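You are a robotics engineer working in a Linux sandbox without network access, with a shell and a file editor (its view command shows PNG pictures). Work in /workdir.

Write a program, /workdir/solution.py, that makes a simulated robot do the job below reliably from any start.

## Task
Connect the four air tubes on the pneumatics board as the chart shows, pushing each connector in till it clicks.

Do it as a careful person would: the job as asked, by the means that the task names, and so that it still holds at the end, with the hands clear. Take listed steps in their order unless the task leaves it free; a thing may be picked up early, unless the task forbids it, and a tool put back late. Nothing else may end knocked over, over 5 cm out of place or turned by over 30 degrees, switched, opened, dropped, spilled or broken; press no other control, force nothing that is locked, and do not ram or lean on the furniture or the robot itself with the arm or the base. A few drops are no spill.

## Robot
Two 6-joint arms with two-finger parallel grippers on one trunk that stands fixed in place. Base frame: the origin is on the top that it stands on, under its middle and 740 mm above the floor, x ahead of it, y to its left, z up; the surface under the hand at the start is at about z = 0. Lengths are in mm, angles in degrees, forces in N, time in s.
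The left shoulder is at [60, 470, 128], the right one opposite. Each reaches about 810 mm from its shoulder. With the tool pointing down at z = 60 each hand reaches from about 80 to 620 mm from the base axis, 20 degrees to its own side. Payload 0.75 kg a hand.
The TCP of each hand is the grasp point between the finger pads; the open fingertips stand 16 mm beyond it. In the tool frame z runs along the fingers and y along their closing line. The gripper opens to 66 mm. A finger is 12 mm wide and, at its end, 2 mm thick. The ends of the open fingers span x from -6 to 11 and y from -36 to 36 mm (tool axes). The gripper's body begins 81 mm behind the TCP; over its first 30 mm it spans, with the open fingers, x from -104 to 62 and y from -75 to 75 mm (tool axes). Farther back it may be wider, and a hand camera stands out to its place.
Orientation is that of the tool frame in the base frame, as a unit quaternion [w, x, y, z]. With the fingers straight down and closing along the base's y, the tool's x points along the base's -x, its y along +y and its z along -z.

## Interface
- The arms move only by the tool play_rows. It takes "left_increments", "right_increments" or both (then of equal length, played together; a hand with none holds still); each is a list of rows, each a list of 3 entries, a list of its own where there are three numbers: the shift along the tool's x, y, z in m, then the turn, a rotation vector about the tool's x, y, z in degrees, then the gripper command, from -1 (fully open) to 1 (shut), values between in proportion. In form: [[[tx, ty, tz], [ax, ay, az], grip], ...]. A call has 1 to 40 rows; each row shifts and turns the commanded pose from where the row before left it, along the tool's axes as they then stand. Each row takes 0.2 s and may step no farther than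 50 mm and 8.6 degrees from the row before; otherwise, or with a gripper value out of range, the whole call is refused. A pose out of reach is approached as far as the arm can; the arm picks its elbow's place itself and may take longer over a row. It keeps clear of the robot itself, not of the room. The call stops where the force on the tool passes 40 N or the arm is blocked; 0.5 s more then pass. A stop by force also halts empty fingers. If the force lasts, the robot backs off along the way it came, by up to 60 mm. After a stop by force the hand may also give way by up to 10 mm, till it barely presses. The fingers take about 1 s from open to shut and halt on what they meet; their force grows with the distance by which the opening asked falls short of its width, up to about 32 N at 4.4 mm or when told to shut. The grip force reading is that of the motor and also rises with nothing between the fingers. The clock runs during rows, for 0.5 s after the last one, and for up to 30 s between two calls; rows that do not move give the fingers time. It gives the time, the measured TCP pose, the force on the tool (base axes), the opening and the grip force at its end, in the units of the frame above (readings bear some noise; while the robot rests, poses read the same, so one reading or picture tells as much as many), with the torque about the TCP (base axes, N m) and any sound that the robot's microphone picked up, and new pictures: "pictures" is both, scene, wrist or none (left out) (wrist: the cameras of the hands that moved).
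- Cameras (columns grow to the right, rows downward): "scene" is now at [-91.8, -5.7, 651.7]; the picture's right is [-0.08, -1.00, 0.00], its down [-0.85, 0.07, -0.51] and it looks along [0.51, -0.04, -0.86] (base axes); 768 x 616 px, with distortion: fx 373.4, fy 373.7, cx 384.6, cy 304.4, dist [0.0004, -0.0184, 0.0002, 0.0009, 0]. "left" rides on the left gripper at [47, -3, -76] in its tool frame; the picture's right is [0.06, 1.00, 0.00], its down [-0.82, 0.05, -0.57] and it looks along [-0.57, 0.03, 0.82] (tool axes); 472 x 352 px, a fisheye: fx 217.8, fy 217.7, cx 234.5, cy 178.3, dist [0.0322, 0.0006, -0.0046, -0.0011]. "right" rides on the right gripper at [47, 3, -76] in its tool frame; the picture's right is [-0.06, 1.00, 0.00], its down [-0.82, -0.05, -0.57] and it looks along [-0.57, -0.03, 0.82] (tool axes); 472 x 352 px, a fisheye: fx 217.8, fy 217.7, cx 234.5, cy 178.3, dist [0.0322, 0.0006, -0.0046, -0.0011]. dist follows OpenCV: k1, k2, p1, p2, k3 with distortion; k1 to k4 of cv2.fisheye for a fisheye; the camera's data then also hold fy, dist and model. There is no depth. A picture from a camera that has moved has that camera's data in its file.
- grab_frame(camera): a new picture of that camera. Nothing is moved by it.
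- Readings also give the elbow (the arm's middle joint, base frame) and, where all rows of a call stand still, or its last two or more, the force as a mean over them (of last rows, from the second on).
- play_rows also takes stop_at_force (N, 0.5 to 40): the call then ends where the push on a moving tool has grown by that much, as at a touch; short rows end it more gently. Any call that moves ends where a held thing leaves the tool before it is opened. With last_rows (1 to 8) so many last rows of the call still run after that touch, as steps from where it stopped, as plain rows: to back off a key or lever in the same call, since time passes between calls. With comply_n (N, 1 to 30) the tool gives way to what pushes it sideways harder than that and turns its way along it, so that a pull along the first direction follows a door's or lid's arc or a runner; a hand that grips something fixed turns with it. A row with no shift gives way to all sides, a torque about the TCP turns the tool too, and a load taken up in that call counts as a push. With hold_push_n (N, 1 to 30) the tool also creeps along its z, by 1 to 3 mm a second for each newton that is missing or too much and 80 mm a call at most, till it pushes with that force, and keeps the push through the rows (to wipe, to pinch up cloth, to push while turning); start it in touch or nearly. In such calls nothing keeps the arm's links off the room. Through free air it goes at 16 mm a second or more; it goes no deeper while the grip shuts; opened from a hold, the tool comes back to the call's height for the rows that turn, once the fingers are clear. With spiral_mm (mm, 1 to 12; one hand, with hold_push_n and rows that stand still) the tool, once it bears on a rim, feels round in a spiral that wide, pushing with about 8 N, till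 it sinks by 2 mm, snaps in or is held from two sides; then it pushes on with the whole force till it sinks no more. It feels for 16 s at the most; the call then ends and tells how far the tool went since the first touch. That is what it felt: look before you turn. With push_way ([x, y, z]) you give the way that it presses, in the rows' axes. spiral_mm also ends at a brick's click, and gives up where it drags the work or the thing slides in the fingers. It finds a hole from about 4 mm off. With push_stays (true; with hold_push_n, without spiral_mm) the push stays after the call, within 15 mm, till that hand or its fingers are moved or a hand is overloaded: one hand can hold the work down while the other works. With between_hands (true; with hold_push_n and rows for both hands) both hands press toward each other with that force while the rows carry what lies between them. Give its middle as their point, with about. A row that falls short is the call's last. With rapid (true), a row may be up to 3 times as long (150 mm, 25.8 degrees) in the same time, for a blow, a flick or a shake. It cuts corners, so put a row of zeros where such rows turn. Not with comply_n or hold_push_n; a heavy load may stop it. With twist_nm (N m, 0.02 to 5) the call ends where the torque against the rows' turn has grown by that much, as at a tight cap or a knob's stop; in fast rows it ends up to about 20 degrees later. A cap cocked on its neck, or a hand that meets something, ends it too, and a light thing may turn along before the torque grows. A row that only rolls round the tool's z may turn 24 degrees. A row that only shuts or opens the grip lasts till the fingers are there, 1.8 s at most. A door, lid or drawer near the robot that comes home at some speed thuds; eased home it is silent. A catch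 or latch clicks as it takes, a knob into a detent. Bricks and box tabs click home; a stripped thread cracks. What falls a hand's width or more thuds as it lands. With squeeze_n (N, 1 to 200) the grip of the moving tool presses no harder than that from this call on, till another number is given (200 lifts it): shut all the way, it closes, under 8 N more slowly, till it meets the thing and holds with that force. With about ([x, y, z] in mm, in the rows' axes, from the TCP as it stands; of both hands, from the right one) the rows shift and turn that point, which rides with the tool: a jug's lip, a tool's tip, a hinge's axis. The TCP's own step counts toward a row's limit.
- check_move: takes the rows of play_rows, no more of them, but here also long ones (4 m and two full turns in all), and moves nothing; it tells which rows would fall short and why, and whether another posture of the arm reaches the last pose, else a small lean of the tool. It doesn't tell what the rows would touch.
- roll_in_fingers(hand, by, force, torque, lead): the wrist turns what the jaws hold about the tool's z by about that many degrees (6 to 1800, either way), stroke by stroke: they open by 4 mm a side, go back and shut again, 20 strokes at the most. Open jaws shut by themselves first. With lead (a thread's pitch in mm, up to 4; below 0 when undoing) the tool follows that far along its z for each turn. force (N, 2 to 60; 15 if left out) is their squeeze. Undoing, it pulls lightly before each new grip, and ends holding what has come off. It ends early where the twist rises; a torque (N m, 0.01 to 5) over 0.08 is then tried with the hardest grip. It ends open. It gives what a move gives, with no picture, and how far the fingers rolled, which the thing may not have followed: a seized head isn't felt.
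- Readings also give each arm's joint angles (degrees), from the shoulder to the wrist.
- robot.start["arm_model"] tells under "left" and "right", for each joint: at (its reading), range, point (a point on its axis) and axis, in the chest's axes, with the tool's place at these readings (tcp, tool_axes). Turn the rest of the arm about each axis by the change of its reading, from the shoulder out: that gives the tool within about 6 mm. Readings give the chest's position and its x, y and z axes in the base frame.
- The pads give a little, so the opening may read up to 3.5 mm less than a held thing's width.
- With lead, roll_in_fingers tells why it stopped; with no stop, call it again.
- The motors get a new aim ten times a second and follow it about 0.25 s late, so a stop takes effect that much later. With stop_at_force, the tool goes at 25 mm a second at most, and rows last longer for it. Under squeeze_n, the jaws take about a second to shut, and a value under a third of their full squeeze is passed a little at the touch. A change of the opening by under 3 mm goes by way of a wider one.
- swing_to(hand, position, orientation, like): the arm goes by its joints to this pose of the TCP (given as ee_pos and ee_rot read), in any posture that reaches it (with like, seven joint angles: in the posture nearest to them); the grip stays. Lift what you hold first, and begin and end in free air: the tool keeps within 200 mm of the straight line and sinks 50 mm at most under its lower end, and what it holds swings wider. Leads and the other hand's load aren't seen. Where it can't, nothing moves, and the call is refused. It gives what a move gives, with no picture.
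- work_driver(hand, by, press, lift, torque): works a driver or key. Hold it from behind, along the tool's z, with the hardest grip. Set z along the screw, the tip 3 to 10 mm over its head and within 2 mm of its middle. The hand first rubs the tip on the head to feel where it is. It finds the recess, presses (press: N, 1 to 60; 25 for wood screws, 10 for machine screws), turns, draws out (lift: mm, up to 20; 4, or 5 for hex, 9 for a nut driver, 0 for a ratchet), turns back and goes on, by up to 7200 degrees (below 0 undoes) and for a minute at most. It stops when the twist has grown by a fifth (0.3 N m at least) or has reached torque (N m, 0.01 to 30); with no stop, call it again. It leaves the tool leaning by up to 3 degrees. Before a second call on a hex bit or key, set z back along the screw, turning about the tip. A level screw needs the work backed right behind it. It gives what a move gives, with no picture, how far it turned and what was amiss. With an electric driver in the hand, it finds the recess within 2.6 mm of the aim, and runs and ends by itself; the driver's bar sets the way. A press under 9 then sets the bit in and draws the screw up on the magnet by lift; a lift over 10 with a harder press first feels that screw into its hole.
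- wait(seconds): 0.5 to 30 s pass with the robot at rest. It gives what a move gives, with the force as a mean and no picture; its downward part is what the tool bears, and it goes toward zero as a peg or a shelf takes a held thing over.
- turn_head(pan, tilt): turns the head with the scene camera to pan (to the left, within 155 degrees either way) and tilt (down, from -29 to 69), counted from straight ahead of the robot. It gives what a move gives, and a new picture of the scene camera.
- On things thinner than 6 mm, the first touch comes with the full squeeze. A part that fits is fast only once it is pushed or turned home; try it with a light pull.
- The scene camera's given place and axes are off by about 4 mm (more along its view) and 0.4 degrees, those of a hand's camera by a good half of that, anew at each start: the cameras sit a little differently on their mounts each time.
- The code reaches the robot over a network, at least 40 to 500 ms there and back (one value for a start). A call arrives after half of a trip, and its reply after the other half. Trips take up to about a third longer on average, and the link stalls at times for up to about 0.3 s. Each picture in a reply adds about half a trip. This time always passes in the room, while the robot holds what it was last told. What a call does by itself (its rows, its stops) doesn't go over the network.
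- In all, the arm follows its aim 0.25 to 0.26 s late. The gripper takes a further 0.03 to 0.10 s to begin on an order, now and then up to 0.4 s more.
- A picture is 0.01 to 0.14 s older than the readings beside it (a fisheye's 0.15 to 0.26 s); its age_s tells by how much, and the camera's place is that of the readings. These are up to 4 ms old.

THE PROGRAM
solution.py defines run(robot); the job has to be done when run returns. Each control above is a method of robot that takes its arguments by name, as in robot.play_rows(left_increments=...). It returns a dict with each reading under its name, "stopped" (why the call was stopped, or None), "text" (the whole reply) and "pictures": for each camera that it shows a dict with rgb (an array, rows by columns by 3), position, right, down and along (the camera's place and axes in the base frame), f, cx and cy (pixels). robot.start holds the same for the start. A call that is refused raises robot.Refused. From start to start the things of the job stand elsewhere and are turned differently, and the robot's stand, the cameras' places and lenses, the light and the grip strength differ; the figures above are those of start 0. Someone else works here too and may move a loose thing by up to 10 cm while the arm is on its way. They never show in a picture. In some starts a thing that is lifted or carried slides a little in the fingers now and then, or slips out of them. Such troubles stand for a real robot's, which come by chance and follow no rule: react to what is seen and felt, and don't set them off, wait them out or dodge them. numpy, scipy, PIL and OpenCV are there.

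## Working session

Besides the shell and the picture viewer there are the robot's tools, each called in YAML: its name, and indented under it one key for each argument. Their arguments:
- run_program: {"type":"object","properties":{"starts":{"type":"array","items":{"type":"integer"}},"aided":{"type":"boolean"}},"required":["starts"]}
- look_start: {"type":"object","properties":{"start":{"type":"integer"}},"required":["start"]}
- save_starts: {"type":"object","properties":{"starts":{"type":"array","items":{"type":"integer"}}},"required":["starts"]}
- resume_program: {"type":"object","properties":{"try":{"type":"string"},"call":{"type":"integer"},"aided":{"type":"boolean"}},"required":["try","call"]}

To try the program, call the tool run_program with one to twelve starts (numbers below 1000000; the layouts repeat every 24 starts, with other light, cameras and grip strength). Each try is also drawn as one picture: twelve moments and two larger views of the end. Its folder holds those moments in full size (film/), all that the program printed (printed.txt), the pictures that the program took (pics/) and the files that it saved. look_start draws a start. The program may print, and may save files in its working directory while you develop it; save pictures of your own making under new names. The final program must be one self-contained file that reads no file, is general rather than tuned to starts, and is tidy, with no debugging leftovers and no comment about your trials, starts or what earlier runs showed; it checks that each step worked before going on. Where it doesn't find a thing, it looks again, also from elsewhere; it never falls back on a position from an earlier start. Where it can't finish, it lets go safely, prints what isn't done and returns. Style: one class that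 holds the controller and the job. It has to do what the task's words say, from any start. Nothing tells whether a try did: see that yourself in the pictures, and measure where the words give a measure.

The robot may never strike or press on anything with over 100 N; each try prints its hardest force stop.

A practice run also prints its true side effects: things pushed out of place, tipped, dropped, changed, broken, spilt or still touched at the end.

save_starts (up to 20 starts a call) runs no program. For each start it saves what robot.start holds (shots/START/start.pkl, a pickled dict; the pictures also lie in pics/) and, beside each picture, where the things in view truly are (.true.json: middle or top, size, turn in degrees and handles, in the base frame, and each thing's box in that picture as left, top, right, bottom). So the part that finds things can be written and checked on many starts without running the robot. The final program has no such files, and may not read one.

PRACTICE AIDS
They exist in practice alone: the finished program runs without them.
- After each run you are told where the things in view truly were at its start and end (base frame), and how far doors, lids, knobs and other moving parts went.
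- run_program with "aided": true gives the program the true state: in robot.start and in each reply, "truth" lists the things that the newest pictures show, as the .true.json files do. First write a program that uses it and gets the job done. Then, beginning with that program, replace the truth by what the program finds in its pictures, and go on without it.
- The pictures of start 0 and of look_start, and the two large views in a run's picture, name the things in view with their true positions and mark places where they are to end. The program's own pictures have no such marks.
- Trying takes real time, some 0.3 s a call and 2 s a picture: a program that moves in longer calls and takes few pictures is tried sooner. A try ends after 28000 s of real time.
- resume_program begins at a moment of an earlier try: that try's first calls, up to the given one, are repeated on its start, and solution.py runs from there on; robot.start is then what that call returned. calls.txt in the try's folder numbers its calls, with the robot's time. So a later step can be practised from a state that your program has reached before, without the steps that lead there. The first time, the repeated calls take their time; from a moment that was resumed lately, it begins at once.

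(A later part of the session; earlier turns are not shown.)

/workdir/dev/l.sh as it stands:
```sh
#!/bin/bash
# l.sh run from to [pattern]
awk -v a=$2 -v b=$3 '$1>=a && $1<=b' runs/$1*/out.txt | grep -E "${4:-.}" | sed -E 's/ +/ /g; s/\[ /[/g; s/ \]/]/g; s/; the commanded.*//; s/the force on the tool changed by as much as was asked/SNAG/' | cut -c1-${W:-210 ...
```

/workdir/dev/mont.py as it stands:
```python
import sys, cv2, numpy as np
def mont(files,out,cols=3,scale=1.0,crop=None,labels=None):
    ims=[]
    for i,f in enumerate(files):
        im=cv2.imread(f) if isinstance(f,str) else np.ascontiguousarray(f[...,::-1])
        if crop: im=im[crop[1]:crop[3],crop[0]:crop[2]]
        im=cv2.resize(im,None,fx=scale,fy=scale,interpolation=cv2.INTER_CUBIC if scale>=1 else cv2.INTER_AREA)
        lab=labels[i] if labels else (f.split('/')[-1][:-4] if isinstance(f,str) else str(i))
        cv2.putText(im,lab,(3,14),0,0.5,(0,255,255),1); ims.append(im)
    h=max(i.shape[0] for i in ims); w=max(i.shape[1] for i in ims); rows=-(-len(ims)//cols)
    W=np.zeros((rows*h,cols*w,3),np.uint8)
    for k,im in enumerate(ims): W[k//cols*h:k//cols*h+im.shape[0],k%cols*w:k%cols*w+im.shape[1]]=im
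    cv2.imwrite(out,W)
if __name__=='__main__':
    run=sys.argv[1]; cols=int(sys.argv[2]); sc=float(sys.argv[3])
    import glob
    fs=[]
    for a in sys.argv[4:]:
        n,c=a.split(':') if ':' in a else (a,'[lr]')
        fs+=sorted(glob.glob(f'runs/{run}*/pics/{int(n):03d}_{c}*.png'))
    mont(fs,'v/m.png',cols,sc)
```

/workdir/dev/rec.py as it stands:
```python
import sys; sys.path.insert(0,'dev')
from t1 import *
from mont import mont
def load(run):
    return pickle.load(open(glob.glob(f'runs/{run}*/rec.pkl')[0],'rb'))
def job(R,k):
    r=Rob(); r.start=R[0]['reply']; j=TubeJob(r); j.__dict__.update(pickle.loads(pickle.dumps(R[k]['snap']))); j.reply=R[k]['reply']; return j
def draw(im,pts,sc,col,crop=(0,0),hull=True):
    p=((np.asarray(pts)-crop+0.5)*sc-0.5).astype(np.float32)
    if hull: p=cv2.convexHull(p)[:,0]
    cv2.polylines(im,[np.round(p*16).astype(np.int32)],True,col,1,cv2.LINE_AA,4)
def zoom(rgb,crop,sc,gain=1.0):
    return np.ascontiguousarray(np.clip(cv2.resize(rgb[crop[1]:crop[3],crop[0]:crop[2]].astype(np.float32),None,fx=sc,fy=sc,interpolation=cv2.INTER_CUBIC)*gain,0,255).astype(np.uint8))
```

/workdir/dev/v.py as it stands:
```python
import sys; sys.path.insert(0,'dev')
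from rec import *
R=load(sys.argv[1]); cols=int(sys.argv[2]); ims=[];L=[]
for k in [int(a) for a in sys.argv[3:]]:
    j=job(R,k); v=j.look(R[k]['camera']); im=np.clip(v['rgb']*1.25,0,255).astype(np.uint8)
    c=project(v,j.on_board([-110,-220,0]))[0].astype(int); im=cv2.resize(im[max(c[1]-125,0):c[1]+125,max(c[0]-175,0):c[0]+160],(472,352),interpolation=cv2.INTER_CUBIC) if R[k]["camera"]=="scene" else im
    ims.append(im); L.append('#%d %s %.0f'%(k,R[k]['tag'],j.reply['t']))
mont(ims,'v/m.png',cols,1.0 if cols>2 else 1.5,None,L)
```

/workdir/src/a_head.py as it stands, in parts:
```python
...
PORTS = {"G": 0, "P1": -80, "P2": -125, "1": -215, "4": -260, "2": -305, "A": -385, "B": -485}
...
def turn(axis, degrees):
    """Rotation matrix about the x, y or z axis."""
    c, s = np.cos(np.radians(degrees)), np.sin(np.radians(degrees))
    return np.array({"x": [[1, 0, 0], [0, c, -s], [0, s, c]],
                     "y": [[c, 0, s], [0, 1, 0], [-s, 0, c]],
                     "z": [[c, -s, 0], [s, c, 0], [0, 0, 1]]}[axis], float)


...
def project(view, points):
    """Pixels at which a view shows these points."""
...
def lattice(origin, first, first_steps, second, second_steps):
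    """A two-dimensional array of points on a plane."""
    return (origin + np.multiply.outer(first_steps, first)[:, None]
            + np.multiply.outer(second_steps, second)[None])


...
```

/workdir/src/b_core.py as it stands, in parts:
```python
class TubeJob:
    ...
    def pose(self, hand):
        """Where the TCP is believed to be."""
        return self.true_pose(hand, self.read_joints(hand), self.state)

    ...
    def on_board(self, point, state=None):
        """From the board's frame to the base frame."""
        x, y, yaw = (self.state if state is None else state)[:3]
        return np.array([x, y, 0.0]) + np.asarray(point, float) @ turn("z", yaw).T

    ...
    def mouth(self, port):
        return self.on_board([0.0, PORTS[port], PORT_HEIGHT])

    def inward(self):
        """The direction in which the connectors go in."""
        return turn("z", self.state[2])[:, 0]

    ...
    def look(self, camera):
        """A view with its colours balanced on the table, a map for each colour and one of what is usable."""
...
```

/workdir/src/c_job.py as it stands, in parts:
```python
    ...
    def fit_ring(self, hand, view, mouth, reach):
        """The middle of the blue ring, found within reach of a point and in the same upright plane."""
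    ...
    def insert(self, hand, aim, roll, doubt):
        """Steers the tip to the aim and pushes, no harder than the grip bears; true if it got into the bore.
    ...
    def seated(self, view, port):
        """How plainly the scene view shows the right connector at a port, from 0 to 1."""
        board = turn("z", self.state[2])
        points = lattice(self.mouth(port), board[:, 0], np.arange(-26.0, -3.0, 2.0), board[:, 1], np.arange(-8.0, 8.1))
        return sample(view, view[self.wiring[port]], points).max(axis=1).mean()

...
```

View /workdir/runs/032_start104/film.png

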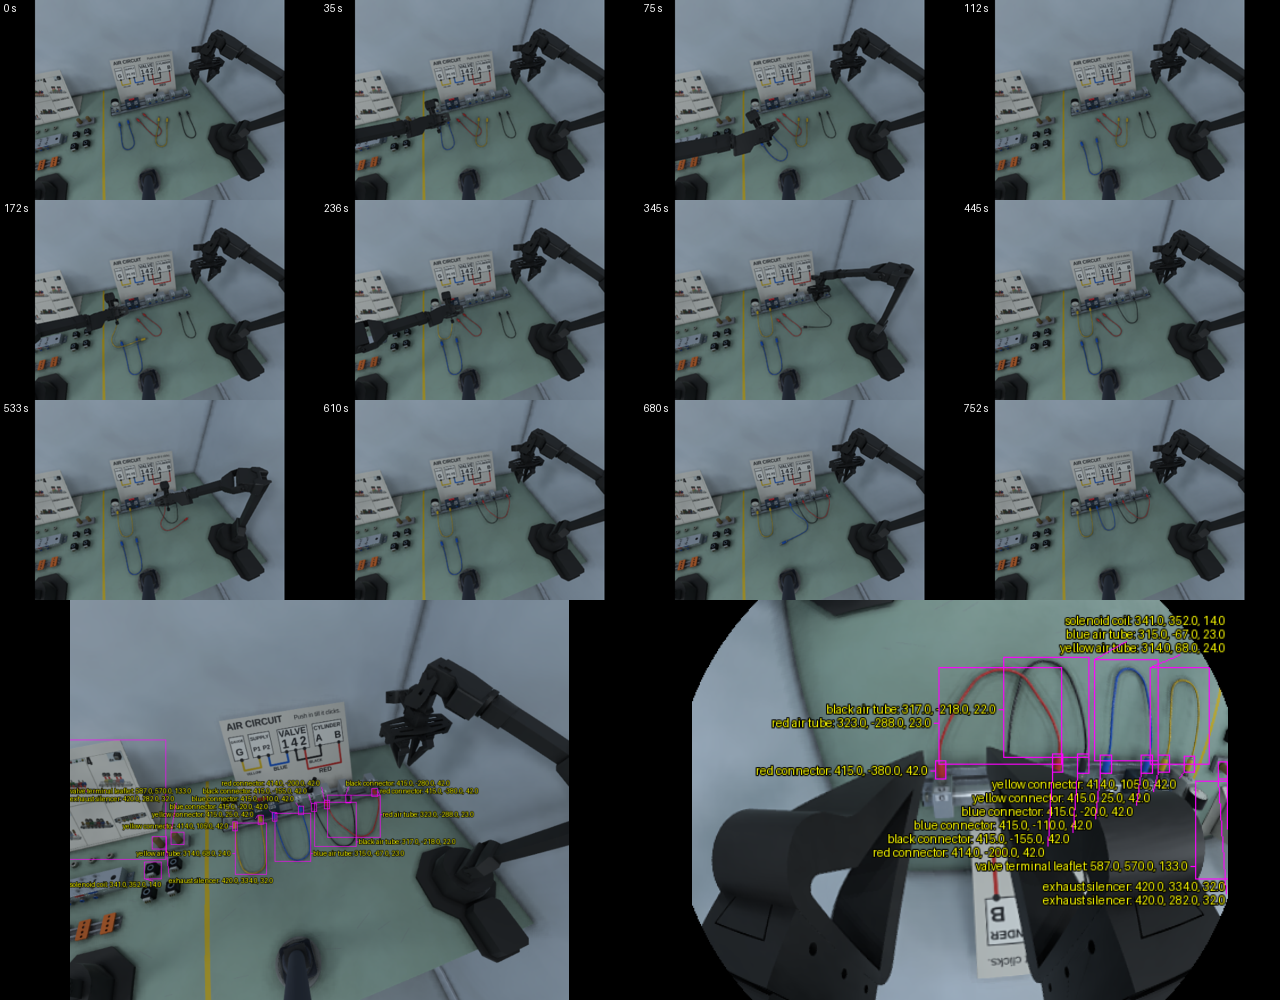

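run_program:
  starts: [108,111,115,116,117,118,120,124]

```text
start 108: the program ran to its end; ended at 910 s after 496 calls; force stops 0; side effects: none; picture: runs/033_start108/film.png
truly, at the start (base frame, mm): yellow air tube middle [238.0, -171.0, 3.0]; yellow connector middle [339.0, -177.0, 7.0], turned -113.0 degrees; yellow connector middle [332.0, -232.0, 7.0], turned -110.0 degrees; blue air tube middle [199.0, 65.0, 3.0]; blue connector middle [304.0, 48.0, 7.0], turned -114.0 degrees; blue connector middle [282.0, -2.0, 7.0], turned -114.0 degrees; black air tube middle [175.0, -299.0, 3.0]; black connector middle [282.0, -293.0, 7.0], turned -101.0 degrees; black connector middle [271.0, -345.0, 7.0], turned -101.0 degrees; red air tube middle [204.0, -57.0, 5.0]; red connector middle [302.0, -45.0, 9.0], turned 104.0 degrees; red connector middle [304.0, -71.0, 7.0], turned 75.0 degrees; seal plate middle [220.0, 446.0, 12.0], turned -90.0 degrees; seal plate middle [220.0, 508.0, 12.0], turned -90.0 degrees; solenoid coil middle [269.0, 352.0, 14.0], turned -90.0 degrees; solenoid coil middle [341.0, 352.0, 14.0], turned -90.0 degrees
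truly, at the end (base frame, mm): yellow air tube middle [314.0, 66.0, 24.0]; yellow connector middle [414.0, 105.0, 42.0], turned -90.0 degrees; yellow connector middle [415.0, 25.0, 42.0], turned -90.0 degrees; blue air tube middle [315.0, -67.0, 22.0]; blue connector middle [415.0, -20.0, 42.0], turned -90.0 degrees; blue connector middle [415.0, -110.0, 42.0], turned -90.0 degrees; black air tube middle [317.0, -219.0, 22.0]; black connector middle [415.0, -155.0, 42.0], turned -90.0 degrees; black connector middle [415.0, -280.0, 42.0], turned -90.0 degrees; red air tube middle [322.0, -288.0, 27.0]; red connector middle [414.0, -380.0, 42.0], turned 89.0 degrees; red connector middle [415.0, -200.0, 42.0], turned 91.0 degrees; seal plate middle [220.0, 446.0, 12.0], turned -90.0 degrees; seal plate middle [220.0, 508.0, 12.0], turned -90.0 degrees; solenoid coil middle [269.0, 352.0, 14.0], turned -90.0 degrees; solenoid coil middle [341.0, 352.0, 14.0], turned -90.0 degrees
[  85.6 s] blue connector laid down at a better place
[ 144.7 s] blue connector laid down at a better place
[ 201.1 s] yellow connector laid down at a better place
[ 320.0 s] yellow connector clicked into port G
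[ 406.1 s] yellow connector clicked into port P1
[ 499.2 s] black connector clicked into port A
[ 571.8 s] black connector clicked into port 4
[ 662.5 s] red connector clicked into port 2
[ 734.6 s] red connector clicked into port B
[ 821.1 s] blue connector clicked into port 1
[ 902.5 s] blue connector clicked into port P2
All four tubes are connected.

start 111: the program ran to its end; ended at 1031 s after 602 calls; force stops 0; side effects: none; picture: runs/033_start111/film.png
truly, at the start (base frame, mm): yellow air tube middle [290.0, -268.0, 3.0]; yellow connector middle [381.0, -212.0, 7.0], turned -73.0 degrees; yellow connector middle [396.0, -263.0, 7.0], turned -73.0 degrees; blue air tube middle [206.0, -3.0, 3.0]; blue connector middle [287.0, 66.0, 7.0], turned -64.0 degrees; blue connector middle [311.0, 18.0, 7.0], turned -64.0 degrees; black air tube middle [247.0, -381.0, 3.0]; black connector middle [349.0, -351.0, 7.0], turned -88.0 degrees; black connector middle [351.0, -405.0, 7.0], turned -88.0 degrees; red air tube middle [285.0, -122.0, 3.0]; red connector middle [390.0, -101.0, 7.0], turned -93.0 degrees; red connector middle [387.0, -155.0, 7.0], turned -93.0 degrees; exhaust silencer middle [420.0, 334.0, 32.0], turned -90.0 degrees; valve terminal leaflet middle [586.0, 570.0, 133.0], turned -90.0 degrees; solenoid coil middle [341.0, 352.0, 14.0], turned -90.0 degrees; exhaust silencer middle [420.0, 282.0, 32.0], turned -90.0 degrees
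truly, at the end (base frame, mm): yellow air tube middle [314.0, 66.0, 23.0]; yellow connector middle [415.0, 105.0, 42.0], turned -90.0 degrees; yellow connector middle [415.0, 25.0, 42.0], turned -91.0 degrees; blue air tube middle [315.0, -66.0, 21.0]; blue connector middle [415.0, -20.0, 42.0], turned -90.0 degrees; blue connector middle [415.0, -110.0, 42.0], turned -90.0 degrees; black air tube middle [317.0, -219.0, 20.0]; black connector middle [415.0, -155.0, 42.0], turned -90.0 degrees; black connector middle [414.0, -280.0, 42.0], turned -90.0 degrees; red air tube middle [323.0, -287.0, 23.0]; red connector middle [415.0, -200.0, 42.0], turned -90.0 degrees; red connector middle [415.0, -380.0, 42.0], turned -90.0 degrees; exhaust silencer middle [420.0, 334.0, 32.0], turned -90.0 degrees; valve terminal leaflet middle [586.0, 570.0, 133.0], turned -90.0 degrees; solenoid coil middle [341.0, 352.0, 14.0], turned -90.0 degrees; exhaust silencer middle [420.0, 282.0, 32.0], turned -90.0 degrees
[  82.5 s] blue connector laid down at a better place
[ 149.0 s] blue connector laid down at a better place
[ 203.1 s] yellow connector laid down at a better place
[ 292.2 s] yellow connector clicked into port G
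[ 389.0 s] yellow connector clicked into port P1
[ 442.2 s] red connector laid down at a better place
[ 573.9 s] black connector clicked into port A
[ 659.6 s] black connector clicked into port 4
[ 761.4 s] red connector clicked into port 2
[ 832.4 s] red connector clicked into port B
[ 933.0 s] blue connector clicked into port 1
[1023.4 s] blue connector clicked into port P2
All four tubes are connected.

start 115: the program ran to its end; ended at 757 s after 492 calls; force stops 0; side effects: none; picture: runs/033_start115/film.png
truly, at the start (base frame, mm): yellow air tube middle [295.0, -216.0, 3.0]; yellow connector middle [398.0, -188.0, 7.0], turned -89.0 degrees; yellow connector middle [399.0, -242.0, 7.0], turned -89.0 degrees; blue air tube middle [313.0, 98.0, 3.0]; blue connector middle [420.0, 94.0, 7.0], turned -107.0 degrees; blue connector middle [404.0, 42.0, 7.0], turned -107.0 degrees; black air tube middle [317.0, -393.0, 3.0]; black connector middle [411.0, -343.0, 7.0], turned -77.0 degrees; black connector middle [423.0, -395.0, 7.0], turned -77.0 degrees; red air tube middle [321.0, -34.0, 3.0]; red connector middle [426.0, -53.0, 7.0], turned -115.0 degrees; red connector middle [404.0, -102.0, 7.0], turned -115.0 degrees; seal plate middle [270.0, 458.0, 12.0], turned -90.0 degrees; seal plate middle [270.0, 520.0, 12.0], turned -90.0 degrees; seal plate middle [270.0, 396.0, 12.0], turned -90.0 degrees; seal rest middle [270.0, 520.0, 5.0], turned -90.0 degrees
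truly, at the end (base frame, mm): yellow air tube middle [365.0, 16.0, 22.0]; yellow connector middle [465.0, 55.0, 42.0], turned -90.0 degrees; yellow connector middle [465.0, -25.0, 42.0], turned -90.0 degrees; blue air tube middle [365.0, -113.0, 22.0]; blue connector middle [465.0, -70.0, 42.0], turned -90.0 degrees; blue connector middle [465.0, -160.0, 42.0], turned -90.0 degrees; black air tube middle [367.0, -267.0, 22.0]; black connector middle [465.0, -205.0, 42.0], turned -90.0 degrees; black connector middle [465.0, -330.0, 42.0], turned -90.0 degrees; red air tube middle [373.0, -341.0, 22.0]; red connector middle [465.0, -250.0, 42.0], turned -88.0 degrees; red connector middle [464.0, -430.0, 42.0], turned -89.0 degrees; seal plate middle [270.0, 458.0, 12.0], turned -90.0 degrees; seal plate middle [270.0, 520.0, 12.0], turned -90.0 degrees; seal plate middle [270.0, 396.0, 12.0], turned -90.0 degrees; seal rest middle [270.0, 520.0, 5.0], turned -90.0 degrees
[  71.1 s] blue connector laid down at a better place
[ 115.8 s] blue connector laid down at a better place
[ 195.9 s] yellow connector clicked into port P1
[ 268.2 s] yellow connector clicked into port G
[ 385.7 s] black connector clicked into port A
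[ 446.6 s] black connector clicked into port 4
[ 521.0 s] red connector clicked into port B
[ 595.8 s] red connector clicked into port 2
[ 673.4 s] blue connector clicked into port 1
[ 751.8 s] blue connector clicked into port P2
All four tubes are connected.

start 116: the program ran to its end; ended at 756 s after 582 calls; force stops 0; side effects: none; picture: runs/033_start116/film.png
truly, at the start (base frame, mm): yellow air tube middle [293.0, -264.0, 3.0]; yellow connector middle [392.0, -229.0, 7.0], turned -85.0 degrees; yellow connector middle [400.0, -290.0, 7.0], turned -93.0 degrees; blue air tube middle [228.0, -28.0, 3.0]; blue connector middle [331.0, -1.0, 7.0], turned -90.0 degrees; blue connector middle [331.0, -55.0, 7.0], turned -90.0 degrees; black air tube middle [289.0, -404.0, 3.0]; black connector middle [382.0, -352.0, 7.0], turned -75.0 degrees; black connector middle [396.0, -404.0, 7.0], turned -75.0 degrees; red air tube middle [275.0, -167.0, 3.0]; red connector middle [380.0, -127.0, 7.0], turned -77.0 degrees; red connector middle [372.0, -173.0, 7.0], turned -75.0 degrees; seal plate middle [270.0, 458.0, 12.0], turned -90.0 degrees; seal plate middle [270.0, 520.0, 12.0], turned -90.0 degrees; seal plate middle [270.0, 396.0, 12.0], turned -90.0 degrees; seal rest middle [270.0, 520.0, 5.0], turned -90.0 degrees
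truly, at the end (base frame, mm): yellow air tube middle [365.0, 13.0, 23.0]; yellow connector middle [465.0, 55.0, 42.0], turned -90.0 degrees; yellow connector middle [465.0, -25.0, 42.0], turned -90.0 degrees; blue air tube middle [365.0, -115.0, 21.0]; blue connector middle [465.0, -70.0, 42.0], turned -90.0 degrees; blue connector middle [465.0, -160.0, 42.0], turned -89.0 degrees; black air tube middle [367.0, -266.0, 22.0]; black connector middle [465.0, -205.0, 42.0], turned -91.0 degrees; black connector middle [464.0, -330.0, 42.0], turned -90.0 degrees; red air tube middle [372.0, -340.0, 21.0]; red connector middle [464.0, -250.0, 42.0], turned -90.0 degrees; red connector middle [464.0, -430.0, 42.0], turned -91.0 degrees; seal plate middle [270.0, 458.0, 12.0], turned -90.0 degrees; seal plate middle [270.0, 520.0, 12.0], turned -90.0 degrees; seal plate middle [270.0, 396.0, 12.0], turned -90.0 degrees; seal rest middle [270.0, 520.0, 5.0], turned -90.0 degrees
[  64.2 s] blue connector laid down at a better place
[ 186.7 s] yellow connector clicked into port P1
[ 246.2 s] yellow connector clicked into port G
[ 349.3 s] black connector clicked into port A
[ 414.4 s] black connector clicked into port 4
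[ 546.5 s] red connector clicked into port B
[ 600.9 s] red connector clicked into port 2
[ 679.9 s] blue connector clicked into port 1
[ 750.0 s] blue connector clicked into port P2
All four tubes are connected.

start 117: the program ran to its end; ended at 696 s after 427 calls; force stops 0; side effects: none; picture: runs/033_start117/film.png
truly, at the start (base frame, mm): yellow air tube middle [171.0, -237.0, 4.0]; yellow connector middle [275.0, -204.0, 7.0], turned -82.0 degrees; yellow connector middle [271.0, -251.0, 7.0], turned -83.0 degrees; blue air tube middle [159.0, -47.0, 3.0]; blue connector middle [237.0, 26.0, 7.0], turned -61.0 degrees; blue connector middle [263.0, -21.0, 7.0], turned -61.0 degrees; black air tube middle [170.0, -311.0, 5.0]; black connector middle [271.0, -344.0, 6.0], turned -122.0 degrees; black connector middle [245.0, -388.0, 7.0], turned -124.0 degrees; red air tube middle [190.0, -131.0, 3.0]; red connector middle [288.0, -90.0, 7.0], turned -82.0 degrees; red connector middle [296.0, -143.0, 7.0], turned -82.0 degrees; valve terminal leaflet middle [537.0, 520.0, 133.0], turned -90.0 degrees; exhaust silencer middle [370.0, 284.0, 32.0], turned -90.0 degrees; solenoid coil middle [291.0, 302.0, 14.0], turned -90.0 degrees; exhaust silencer middle [370.0, 232.0, 32.0], turned -90.0 degrees
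truly, at the end (base frame, mm): yellow air tube middle [265.0, 13.0, 22.0]; yellow connector middle [365.0, 55.0, 42.0], turned -89.0 degrees; yellow connector middle [365.0, -25.0, 42.0], turned -90.0 degrees; blue air tube middle [265.0, -117.0, 22.0]; blue connector middle [365.0, -70.0, 42.0], turned -90.0 degrees; blue connector middle [365.0, -160.0, 42.0], turned -90.0 degrees; black air tube middle [267.0, -270.0, 20.0]; black connector middle [364.0, -205.0, 42.0], turned -90.0 degrees; black connector middle [364.0, -330.0, 42.0], turned -90.0 degrees; red air tube middle [273.0, -338.0, 23.0]; red connector middle [365.0, -250.0, 42.0], turned -90.0 degrees; red connector middle [364.0, -430.0, 42.0], turned -91.0 degrees; valve terminal leaflet middle [537.0, 520.0, 133.0], turned -90.0 degrees; exhaust silencer middle [370.0, 284.0, 32.0], turned -90.0 degrees; solenoid coil middle [291.0, 302.0, 14.0], turned -90.0 degrees; exhaust silencer middle [370.0, 232.0, 32.0], turned -90.0 degrees
[  70.7 s] blue connector laid down at a better place
[ 117.1 s] blue connector laid down at a better place
[ 201.0 s] yellow connector clicked into port P1
[ 273.8 s] yellow connector clicked into port G
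[ 348.7 s] black connector clicked into port A
[ 413.0 s] black connector clicked into port 4
[ 489.0 s] red connector clicked into port 2
[ 548.1 s] red connector clicked into port B
[ 624.4 s] blue connector clicked into port 1
[ 690.7 s] blue connector clicked into port P2
All four tubes are connected.

start 118: the program ran to its end; ended at 899 s after 578 calls; force stops 0; side effects: none; picture: runs/033_start118/film.png
truly, at the start (base frame, mm): yellow air tube middle [168.0, -221.0, 3.0]; yellow connector middle [237.0, -138.0, 7.0], turned -52.0 degrees; yellow connector middle [267.0, -183.0, 7.0], turned -55.0 degrees; blue air tube middle [220.0, 145.0, 3.0]; blue connector middle [327.0, 143.0, 7.0], turned -106.0 degrees; blue connector middle [312.0, 91.0, 7.0], turned -106.0 degrees; black air tube middle [118.0, -290.0, 4.0]; black connector middle [222.0, -260.0, 7.0], turned -83.0 degrees; black connector middle [221.0, -313.0, 7.0], turned -90.0 degrees; red air tube middle [216.0, -33.0, 3.0]; red connector middle [323.0, -28.0, 7.0], turned -102.0 degrees; red connector middle [312.0, -81.0, 7.0], turned -102.0 degrees; valve terminal leaflet middle [536.0, 570.0, 133.0], turned -90.0 degrees; exhaust silencer middle [370.0, 334.0, 32.0], turned -90.0 degrees; solenoid coil middle [291.0, 352.0, 14.0], turned -90.0 degrees; exhaust silencer middle [370.0, 282.0, 32.0], turned -90.0 degrees
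truly, at the end (base frame, mm): yellow air tube middle [264.0, 66.0, 22.0]; yellow connector middle [365.0, 105.0, 42.0], turned -90.0 degrees; yellow connector middle [365.0, 25.0, 42.0], turned -89.0 degrees; blue air tube middle [265.0, -65.0, 22.0]; blue connector middle [365.0, -20.0, 42.0], turned -90.0 degrees; blue connector middle [365.0, -110.0, 42.0], turned -90.0 degrees; black air tube middle [267.0, -218.0, 21.0]; black connector middle [365.0, -155.0, 42.0], turned -90.0 degrees; black connector middle [365.0, -280.0, 42.0], turned -90.0 degrees; red air tube middle [272.0, -289.0, 25.0]; red connector middle [365.0, -200.0, 42.0], turned -90.0 degrees; red connector middle [365.0, -380.0, 42.0], turned -90.0 degrees; valve terminal leaflet middle [536.0, 570.0, 133.0], turned -90.0 degrees; exhaust silencer middle [370.0, 334.0, 32.0], turned -90.0 degrees; exhaust silencer middle [370.0, 282.0, 32.0], turned -90.0 degrees; solenoid coil middle [291.0, 352.0, 14.0], turned -90.0 degrees
[  66.7 s] blue connector laid down at a better place
[ 111.2 s] blue connector laid down at a better place
[ 155.4 s] yellow connector laid down at a better place
[ 233.2 s] yellow connector clicked into port G
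[ 306.4 s] yellow connector clicked into port P1
[ 432.7 s] the right fingers do not hold the connector (opening 0.3)
[ 511.4 s] black connector clicked into port A
[ 572.8 s] black connector clicked into port 4
[ 668.0 s] red connector clicked into port 2
[ 732.0 s] red connector clicked into port B
[ 809.0 s] blue connector clicked into port 1
[ 892.9 s] blue connector clicked into port P2
All four tubes are connected.

start 120: the program ran to its end; ended at 861 s after 614 calls; force stops 0; side effects: none; picture: runs/033_start120/film.png
truly, at the start (base frame, mm): yellow air tube middle [196.0, -210.0, 3.0]; yellow connector middle [296.0, -172.0, 7.0], turned -84.0 degrees; yellow connector middle [302.0, -226.0, 7.0], turned -85.0 degrees; blue air tube middle [252.0, 51.0, 3.0]; blue connector middle [349.0, 95.0, 7.0], turned -80.0 degrees; blue connector middle [358.0, 42.0, 7.0], turned -80.0 degrees; black air tube middle [294.0, -242.0, 3.0]; black connector middle [371.0, -168.0, 7.0], turned -61.0 degrees; black connector middle [397.0, -216.0, 7.0], turned -61.0 degrees; red air tube middle [242.0, -85.0, 3.0]; red connector middle [327.0, -21.0, 7.0], turned -68.0 degrees; red connector middle [348.0, -71.0, 7.0], turned -68.0 degrees; exhaust silencer middle [420.0, 334.0, 32.0], turned -90.0 degrees; valve terminal leaflet middle [587.0, 570.0, 133.0], turned -90.0 degrees; solenoid coil middle [341.0, 352.0, 14.0], turned -90.0 degrees; exhaust silencer middle [420.0, 282.0, 32.0], turned -90.0 degrees
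truly, at the end (base frame, mm): yellow air tube middle [315.0, 66.0, 22.0]; yellow connector middle [415.0, 105.0, 42.0], turned -90.0 degrees; yellow connector middle [415.0, 25.0, 42.0], turned -90.0 degrees; blue air tube middle [315.0, -65.0, 21.0]; blue connector middle [415.0, -20.0, 42.0], turned -90.0 degrees; blue connector middle [415.0, -110.0, 42.0], turned -90.0 degrees; black air tube middle [317.0, -217.0, 22.0]; black connector middle [415.0, -155.0, 42.0], turned -90.0 degrees; black connector middle [415.0, -280.0, 42.0], turned -90.0 degrees; red air tube middle [323.0, -289.0, 23.0]; red connector middle [415.0, -200.0, 42.0], turned -90.0 degrees; red connector middle [415.0, -380.0, 42.0], turned -90.0 degrees; exhaust silencer middle [420.0, 334.0, 32.0], turned -90.0 degrees; valve terminal leaflet middle [587.0, 570.0, 133.0], turned -90.0 degrees; solenoid coil middle [341.0, 352.0, 14.0], turned -90.0 degrees; exhaust silencer middle [420.0, 282.0, 32.0], turned -90.0 degrees
[  61.9 s] blue connector laid down at a better place
[ 100.0 s] blue connector laid down at a better place
[ 151.6 s] yellow connector laid down at a better place
[ 216.0 s] yellow connector clicked into port G
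[ 269.9 s] the port is not seen
[ 354.6 s] yellow connector clicked into port P1
[ 419.1 s] black connector clicked into port A
[ 499.3 s] black connector clicked into port 4
[ 564.5 s] red connector clicked into port 2
[ 616.2 s] red connector clicked into port B
[ 703.9 s] blue connector clicked into port 1
[ 785.4 s] blue connector clicked into port P2
Not done: red at B

start 124: the program ran to its end; ended at 668 s after 486 calls; force stops 0; side effects: none; picture: runs/033_start124/film.png
truly, at the start (base frame, mm): yellow air tube middle [143.0, -118.0, 3.0]; yellow connector middle [240.0, -72.0, 7.0], turned -79.0 degrees; yellow connector middle [250.0, -125.0, 7.0], turned -79.0 degrees; blue air tube middle [173.0, 78.0, 4.0]; blue connector middle [277.0, 93.0, 7.0], turned -97.0 degrees; blue connector middle [274.0, 37.0, 6.0], turned -100.0 degrees; black air tube middle [192.0, -264.0, 3.0]; black connector middle [277.0, -199.0, 7.0], turned -67.0 degrees; black connector middle [298.0, -249.0, 7.0], turned -67.0 degrees; red air tube middle [232.0, 26.0, 3.0]; red connector middle [337.0, 32.0, 7.0], turned -103.0 degrees; red connector middle [330.0, -22.0, 7.0], turned -101.0 degrees; valve terminal leaflet middle [537.0, 570.0, 133.0], turned -90.0 degrees; exhaust silencer middle [370.0, 334.0, 32.0], turned -90.0 degrees; solenoid coil middle [291.0, 352.0, 14.0], turned -90.0 degrees; exhaust silencer middle [370.0, 282.0, 32.0], turned -90.0 degrees
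truly, at the end (base frame, mm): yellow air tube middle [265.0, 66.0, 22.0]; yellow connector middle [365.0, 105.0, 42.0], turned -90.0 degrees; yellow connector middle [365.0, 25.0, 42.0], turned -91.0 degrees; blue air tube middle [265.0, -67.0, 22.0]; blue connector middle [365.0, -20.0, 42.0], turned -91.0 degrees; blue connector middle [365.0, -110.0, 42.0], turned -90.0 degrees; black air tube middle [267.0, -217.0, 21.0]; black connector middle [365.0, -155.0, 42.0], turned -90.0 degrees; black connector middle [365.0, -280.0, 42.0], turned -90.0 degrees; red air tube middle [273.0, -290.0, 23.0]; red connector middle [364.0, -200.0, 42.0], turned -90.0 degrees; red connector middle [365.0, -380.0, 42.0], turned -90.0 degrees; valve terminal leaflet middle [537.0, 570.0, 133.0], turned -90.0 degrees; exhaust silencer middle [370.0, 334.0, 32.0], turned -90.0 degrees; exhaust silencer middle [370.0, 282.0, 32.0], turned -90.0 degrees; solenoid coil middle [291.0, 352.0, 14.0], turned -90.0 degrees
[ 123.3 s] black connector clicked into port A
[ 180.6 s] black connector clicked into port 4
[ 249.8 s] red connector clicked into port 2
[ 320.5 s] red connector clicked into port B
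[ 359.5 s] blue connector laid down at a better place
[ 399.5 s] blue connector laid down at a better place
[ 469.3 s] yellow connector clicked into port G
[ 534.9 s] yellow connector clicked into port P1
[ 605.2 s] blue connector clicked into port 1
[ 663.2 s] blue connector clicked into port P2
All four tubes are connected.
```

```bash
cd /workdir; W=260 dev/l.sh 033_start120 215 290 "PLAN|NOTE|heard|insert|home|pull|held|ring|seated"; echo; W=200 dev/l.sh 033_start120 610 900 "PLAN|NOTE|seated"; echo; W=360 dev/l.sh 033_start118 306 445 "PLAN|NOTE|heard|insert|home|pull|held|ring|seated"
```

```text
 216.0 NOTE yellow connector clicked into port G
 216.0 pull 11.3(6)[1.1,-0.0] 11.3(-5)
 220.8 #31 PLAN yellow [227.3 -14.3] yaw -87 sc 0.98 clut 0.88 cost 3.6 P1 left 30.0 yelblaredblu 
 245.5 #36 ring [0. 0. -0.2] tip-ring [-35.3 1. 2.]
 245.5 #36 held [-2.3 0. 15.7] -> [-1.3 0.2 16.4] tilt 36->42 sc 0.70 w 11.1 t84 
 247.3 #37 ring [-0. 0.5 -0.2] tip-ring [-16.3 0.4 -0.8]
 262.0 insert roll 0.0 False False -5.8(6) -3.5(4)[0.3,0.0] -2.9(6) -0.9(5) 1.1(4) 1.8(4)[-0.8,0.5] 4.1(4) 4.1(4) 6.8(11) 6.9(11)[0.6,0.1] 7.0(13) 6.9(16)
 268.2 #39 ring [-0. 0.2 -2.] tip-ring [-31.7 1.8 -5.5]
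 268.2 #39 held [-1.3 0.2 16.4] -> [-1.1 0.2 16.7] tilt 42->43 sc 0.72 w 11.0 t89 
 269.9 NOTE the port is not seen

 616.2 NOTE red connector clicked into port B
 619.8 seated 2 0.39
 619.8 seated B 0.35
 642.5 #87 PLAN blue [223.8 15.2] yaw -11 sc 0.99 clut 0.11 cost 3.4 1 right 30.0 blu L[202. -13.]
 703.9 NOTE blue connector clicked into port 1
 707.9 seated 1 0.41
 707.9 seated 2 0.38
 730.8 #100 PLAN blue [198.7 -11.4] yaw 101 sc 0.97 clut 0.12 cost 1.6 P2 right 30.0 blu 
 785.4 NOTE blue connector clicked into port P2
 789.8 seated 1 0.49
 789.8 seated P2 0.49
 789.8 seated 2 0.41
 813.6 seated 1 0.48
 813.6 seated P2 0.50
 813.6 seated 2 0.40
 837.3 seated 1 0.48
 837.3 seated P2 0.48
 837.3 seated 2 0.38
 861.1 seated 1 0.48
 861.1 seated P2 0.50
 861.1 seated 2 0.40

 306.4 NOTE yellow connector clicked into port P1
 306.4 pull 9.0(8)[0.2,-0.5] 9.0(-6)
 312.6 #36 PLAN black [214.8 -308.5] yaw 1 sc 1.00 clut 0.00 cost 6.2 A right -15.0 blaredblu L[216. -152.]
 352.2 #41 ring [-0. 1. 6.5] tip-ring [-34.8 -0.1 -5.9]
 352.2 #41 held [0.1 -0. 11.] -> [0.2 -0.1 11.2] tilt -15->-8 sc 0.83 w 11.6 t83 
 354.4 #42 ring [-0. 0.5 0.] tip-ring [-14.5 -0.8 -0.5]
 368.2 insert roll 0.0 False False -6.5(8) -5.1(8) -3.3(7) -2.1(6)[-0.7,-0.3] -1.9(10) -1.9(11) -1.7(11) -1.7(11)[0.3,-0.7] -1.6(10) -1.5(12) -1.5(15)
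 368.2 #43 ring [-0. 0.5 3.2] tip-ring [0.3 0.1 -4.]
 374.5 #44 ring [0. -0.7 -1.5] tip-ring [-32.5 -0.4 0.7]
 374.5 #44 held [0.2 -0.1 11.2] -> [0.2 -0.1 11.3] tilt -8->-4 sc 0.81 w 11.6 t85 
 376.5 #45 ring [-0. 0.2 0.8] tip-ring [-14.6 0.2 0.3]
 392.6 insert roll 0.0 False False -5.1(6) -4.2(4) -3.0(7)[-0.2,-0.7] -1.6(6) -0.0(9) -0.0(8) 0.1(6)[0.4,-0.4] 0.5(13) 0.5(13) 0.5(9) 0.6(12)[0.6,-1.1] 0.6(16)
 397.3 #47 ring [0. -0.2 -1.] tip-ring [-32.4 -2.3 0.7]
 397.3 #47 held [0.2 -0.1 11.3] -> [0. -0.1 11.3] tilt -4->-1 sc 0.79 w 11.6 t86 
 399.3 #48 ring [0. 0. 0.] tip-ring [-15. 1.7 1.4]
 425.4 #49 held [0. -0.1 11.3] -> [-0.1 -0.2 11.4] tilt -1->3 sc 0.58 w 11.6 t85 
 425.4 insert roll 0.0 True False -6.8(7) -5.5(6) -4.5(7)[-0.0,0.2] -2.5(8) 0.5(6) 1.3(8) 1.4(10)[0.7,0.3] 1.6(12) 2.0(8) 2.0(8) 9.1(6)[-2.1,1.9] 13.3(12) 13.3(16) 13.3(17) 13.2(15)[0.1,0.0] 13.2(22) 13.3(23) 13.4(24) 13.5(25)[0.4,-0.1] 13.7(27) 13.6(4)
 432.7 home False 
 432.7 NOTE the right fingers do not hold the connector (opening 0.3)
 442.4 #50 PLAN black [337.9 -246.] yaw 25 sc 0.97 clut 0.00 cost 3.6 A right 30.0 blaredblu L[216. -152.]
```

```bash
cd /workdir && python - <<'E'
import sys; sys.path.insert(0,'dev')
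from rec import *
R=load('033_start120')
print([(k,x['tag'],round(x['reply']['t'])) for k,x in enumerate(R) if 35<k<44 or (x['camera']=='scene' and k>70)])
ks=[k for k,x in enumerate(R) if x['camera']=='scene']
ims=[];L=[]
for k in [ks[-1]]:
    j=job(R,k); v=j.look('scene')
    print(j.state[:3], {p:round(float(j.seated(v,p)),2) for p in PORTS})
    c=project(v,j.on_board([0,-240,42]))[0].astype(int); crop=(c[0]-150,c[1]-70,c[0]+140,c[1]+80)
    im=zoom(v['rgb'],crop,4,1.2)
    for p in PORTS:
        board = turn("z", j.state[2])
        pts = lattice(j.mouth(p), board[:, 0], np.array([-26.0, -4.0]), board[:, 1], np.array([-8.0, 8.]))
        draw(im,project(v,pts),4,(255,255,255),crop[:2])
    m=zoom(np.dstack([v['red'],v['yellow'],v['blue']])*255,crop,4)
    cv2.imwrite('v/a.png',np.vstack([im,m])[:,:,::-1])
E
python dev/v.py 033_start120 3 36 37 38 39 40 41
```

```text
[(36, 'line_up', 246), (37, 'line_up', 247), (38, 'plug', 262), (39, 'line_up', 268), (40, 'line_up', 270), (41, 'run', 294), (42, 'locate', 299), (43, 'locate', 301), (74, 'run', 568), (81, 'run', 620), (94, 'run', 708), (107, 'run', 790), (114, 'run', 814), (121, 'run', 837), (128, 'run', 861)]
[417.58 105.29  -0.2 ] {'G': 0.58, 'P1': 0.61, 'P2': 0.5, '1': 0.48, '4': 0.91, '2': 0.4, 'A': 0.78, 'B': 0.38}
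```

View /workdir/v/a.png

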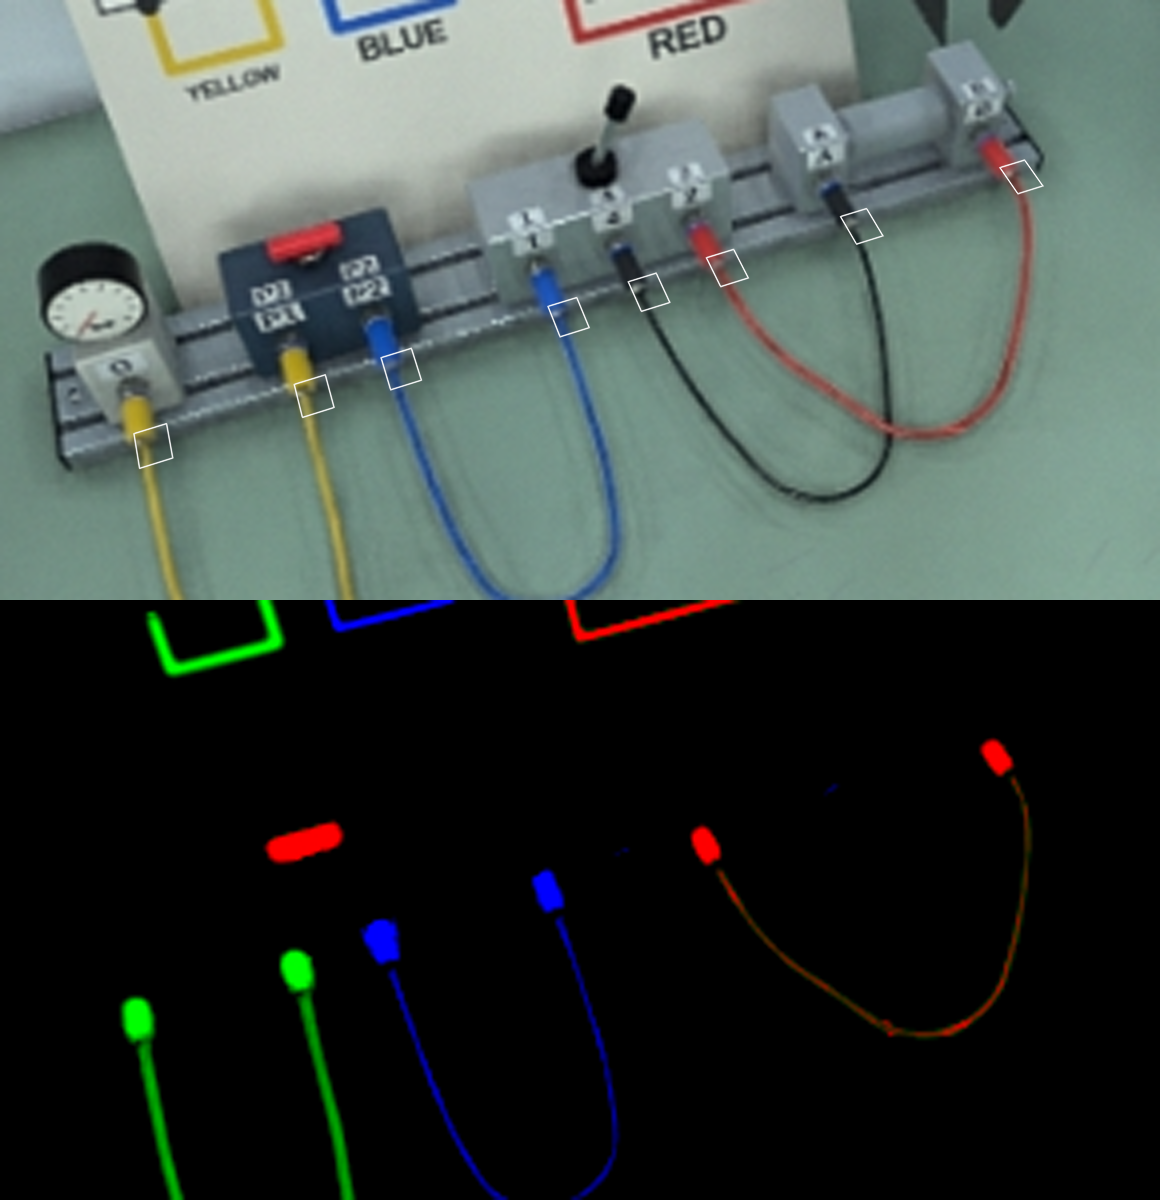

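View /workdir/v/m.png

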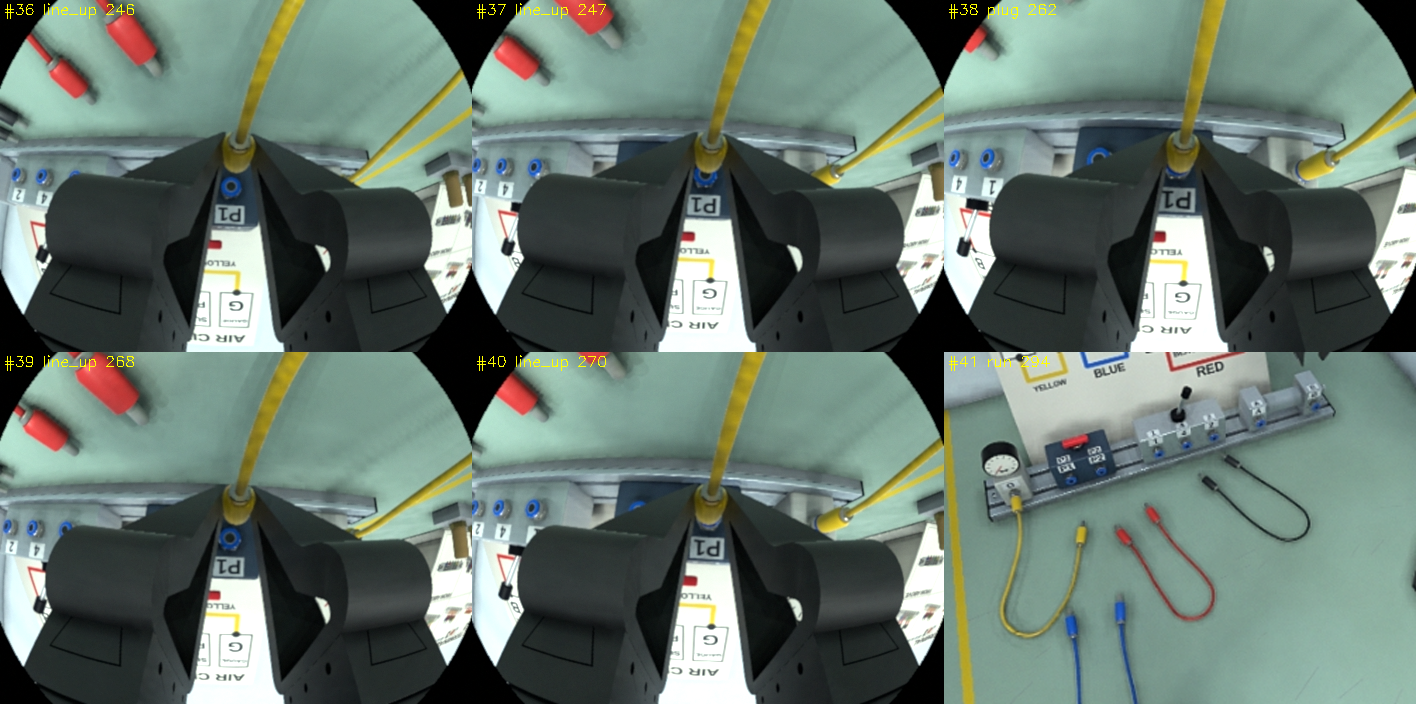

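```bash
cd /workdir && python - <<'E'
import sys; sys.path.insert(0,'dev')
from rec import *
ims=[];L=[]
for run in ['033_start118','031_start55','032_start101','032_start104','032_start105','032_start97','032_start98','031_start83','030_start82','030_start64','033_start116','033_start115','033_start111']:
    R=load(run)
    for k,x in enumerate(R):
        if x['tag']!='insert': continue
        j=job(R,k); hand=x['camera']; v=j.look(hand)
        tip=j.tip(j.pose(hand)); d=(tip-j.mouth(j.held['port']))@j.inward(); m=tip-d*j.inward()
        try: r=j.fit_ring(hand,v,m,12.0)-m
        except Setback: r=None
        crop=(175,120,295,230); im=zoom(v['rgb'],crop,2.3,1.5)
        ims.append(im); L.append('%s#%d d%.0f %s'%(run[9:],k,d,None if r is None else np.round(r[1:]).astype(int)))
mont(ims,'v/m.png',5,1.0,None,L)
E
```

```text
(no output)
```

View /workdir/v/m.png

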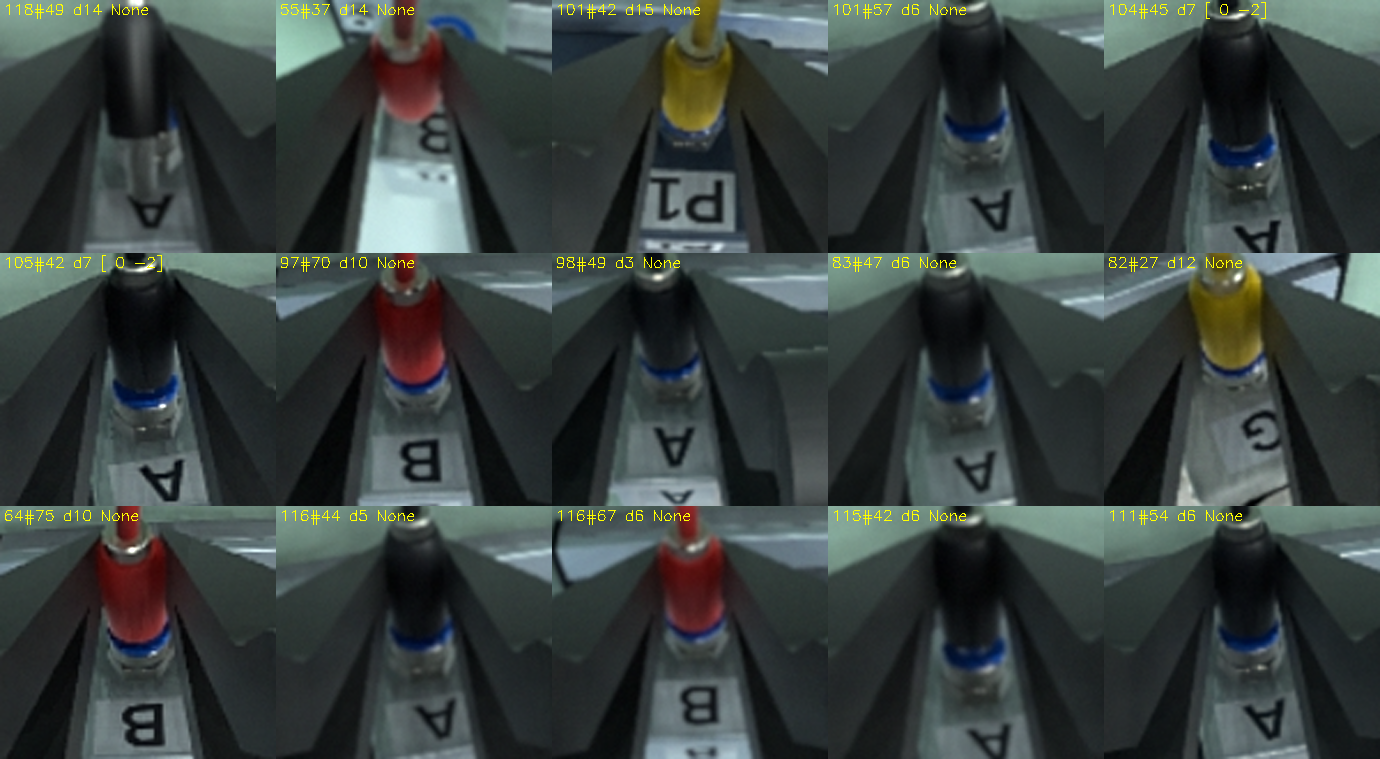

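```bash
cd /workdir && W=360 dev/l.sh 031_start55 240 300 "PLAN|NOTE|heard|insert|home|pull|held|ring|seated|again"; python dev/v.py 031_start55 3 33 34 35 36 37
```

```text
 242.9 #30 PLAN red [252.5 -351.9] yaw -74 sc 0.99 clut 0.19 cost 1.7 B right 30.0 redyelblubla 
 250.0 #32 again2 [257. -349.2 6.6] [0.3 -1.5 -1.9] yaw -72->-74 p-3 sc 0.87 cov 0.02 TRUE[-2. -4.9 0.4] y-73 t83
 259.3 #33 again1 [258.1 -349.8 6.5] [1.1 -0.4 0.] yaw -74->-74 p-3 sc 0.73 cov 0.04 TRUE[-3.1 -4.4 0.5] y-73 t83
 269.7 #35 ring [-0. -1. 1.5] tip-ring [-32.8 1.7 0.7]
 269.7 #35 held [1.1 0. 13.8] -> [1.4 -0. 14.1] tilt 33->39 sc 0.73 w 11.4 t85 TRUE[-2.2 2.7 1.6] y0 t86
 271.6 #36 ring [-0. -0.2 0.5] tip-ring [-14.2 1.5 0.1]
 292.1 #37 held [1.4 -0. 14.1] -> [2.1 -0.2 14.5] tilt 39->40 sc 0.73 w 11.3 t88 TRUE[-2.4 2.7 0.8] y0 t91
 292.1 insert roll -10.0 True False -7.0(6) -2.6(5) 1.2(7) 5.3(6)[-1.9,4.4] 9.9(5) 14.4(7) 14.3(16) 14.3(17)[0.1,0.4] 14.3(19) 14.3(21) 14.3(24) 14.3(23)[0.2,-0.2] 12.8(-4)
 298.5 home False 
 298.5 NOTE the right fingers do not hold the connector (opening 0.3)
```

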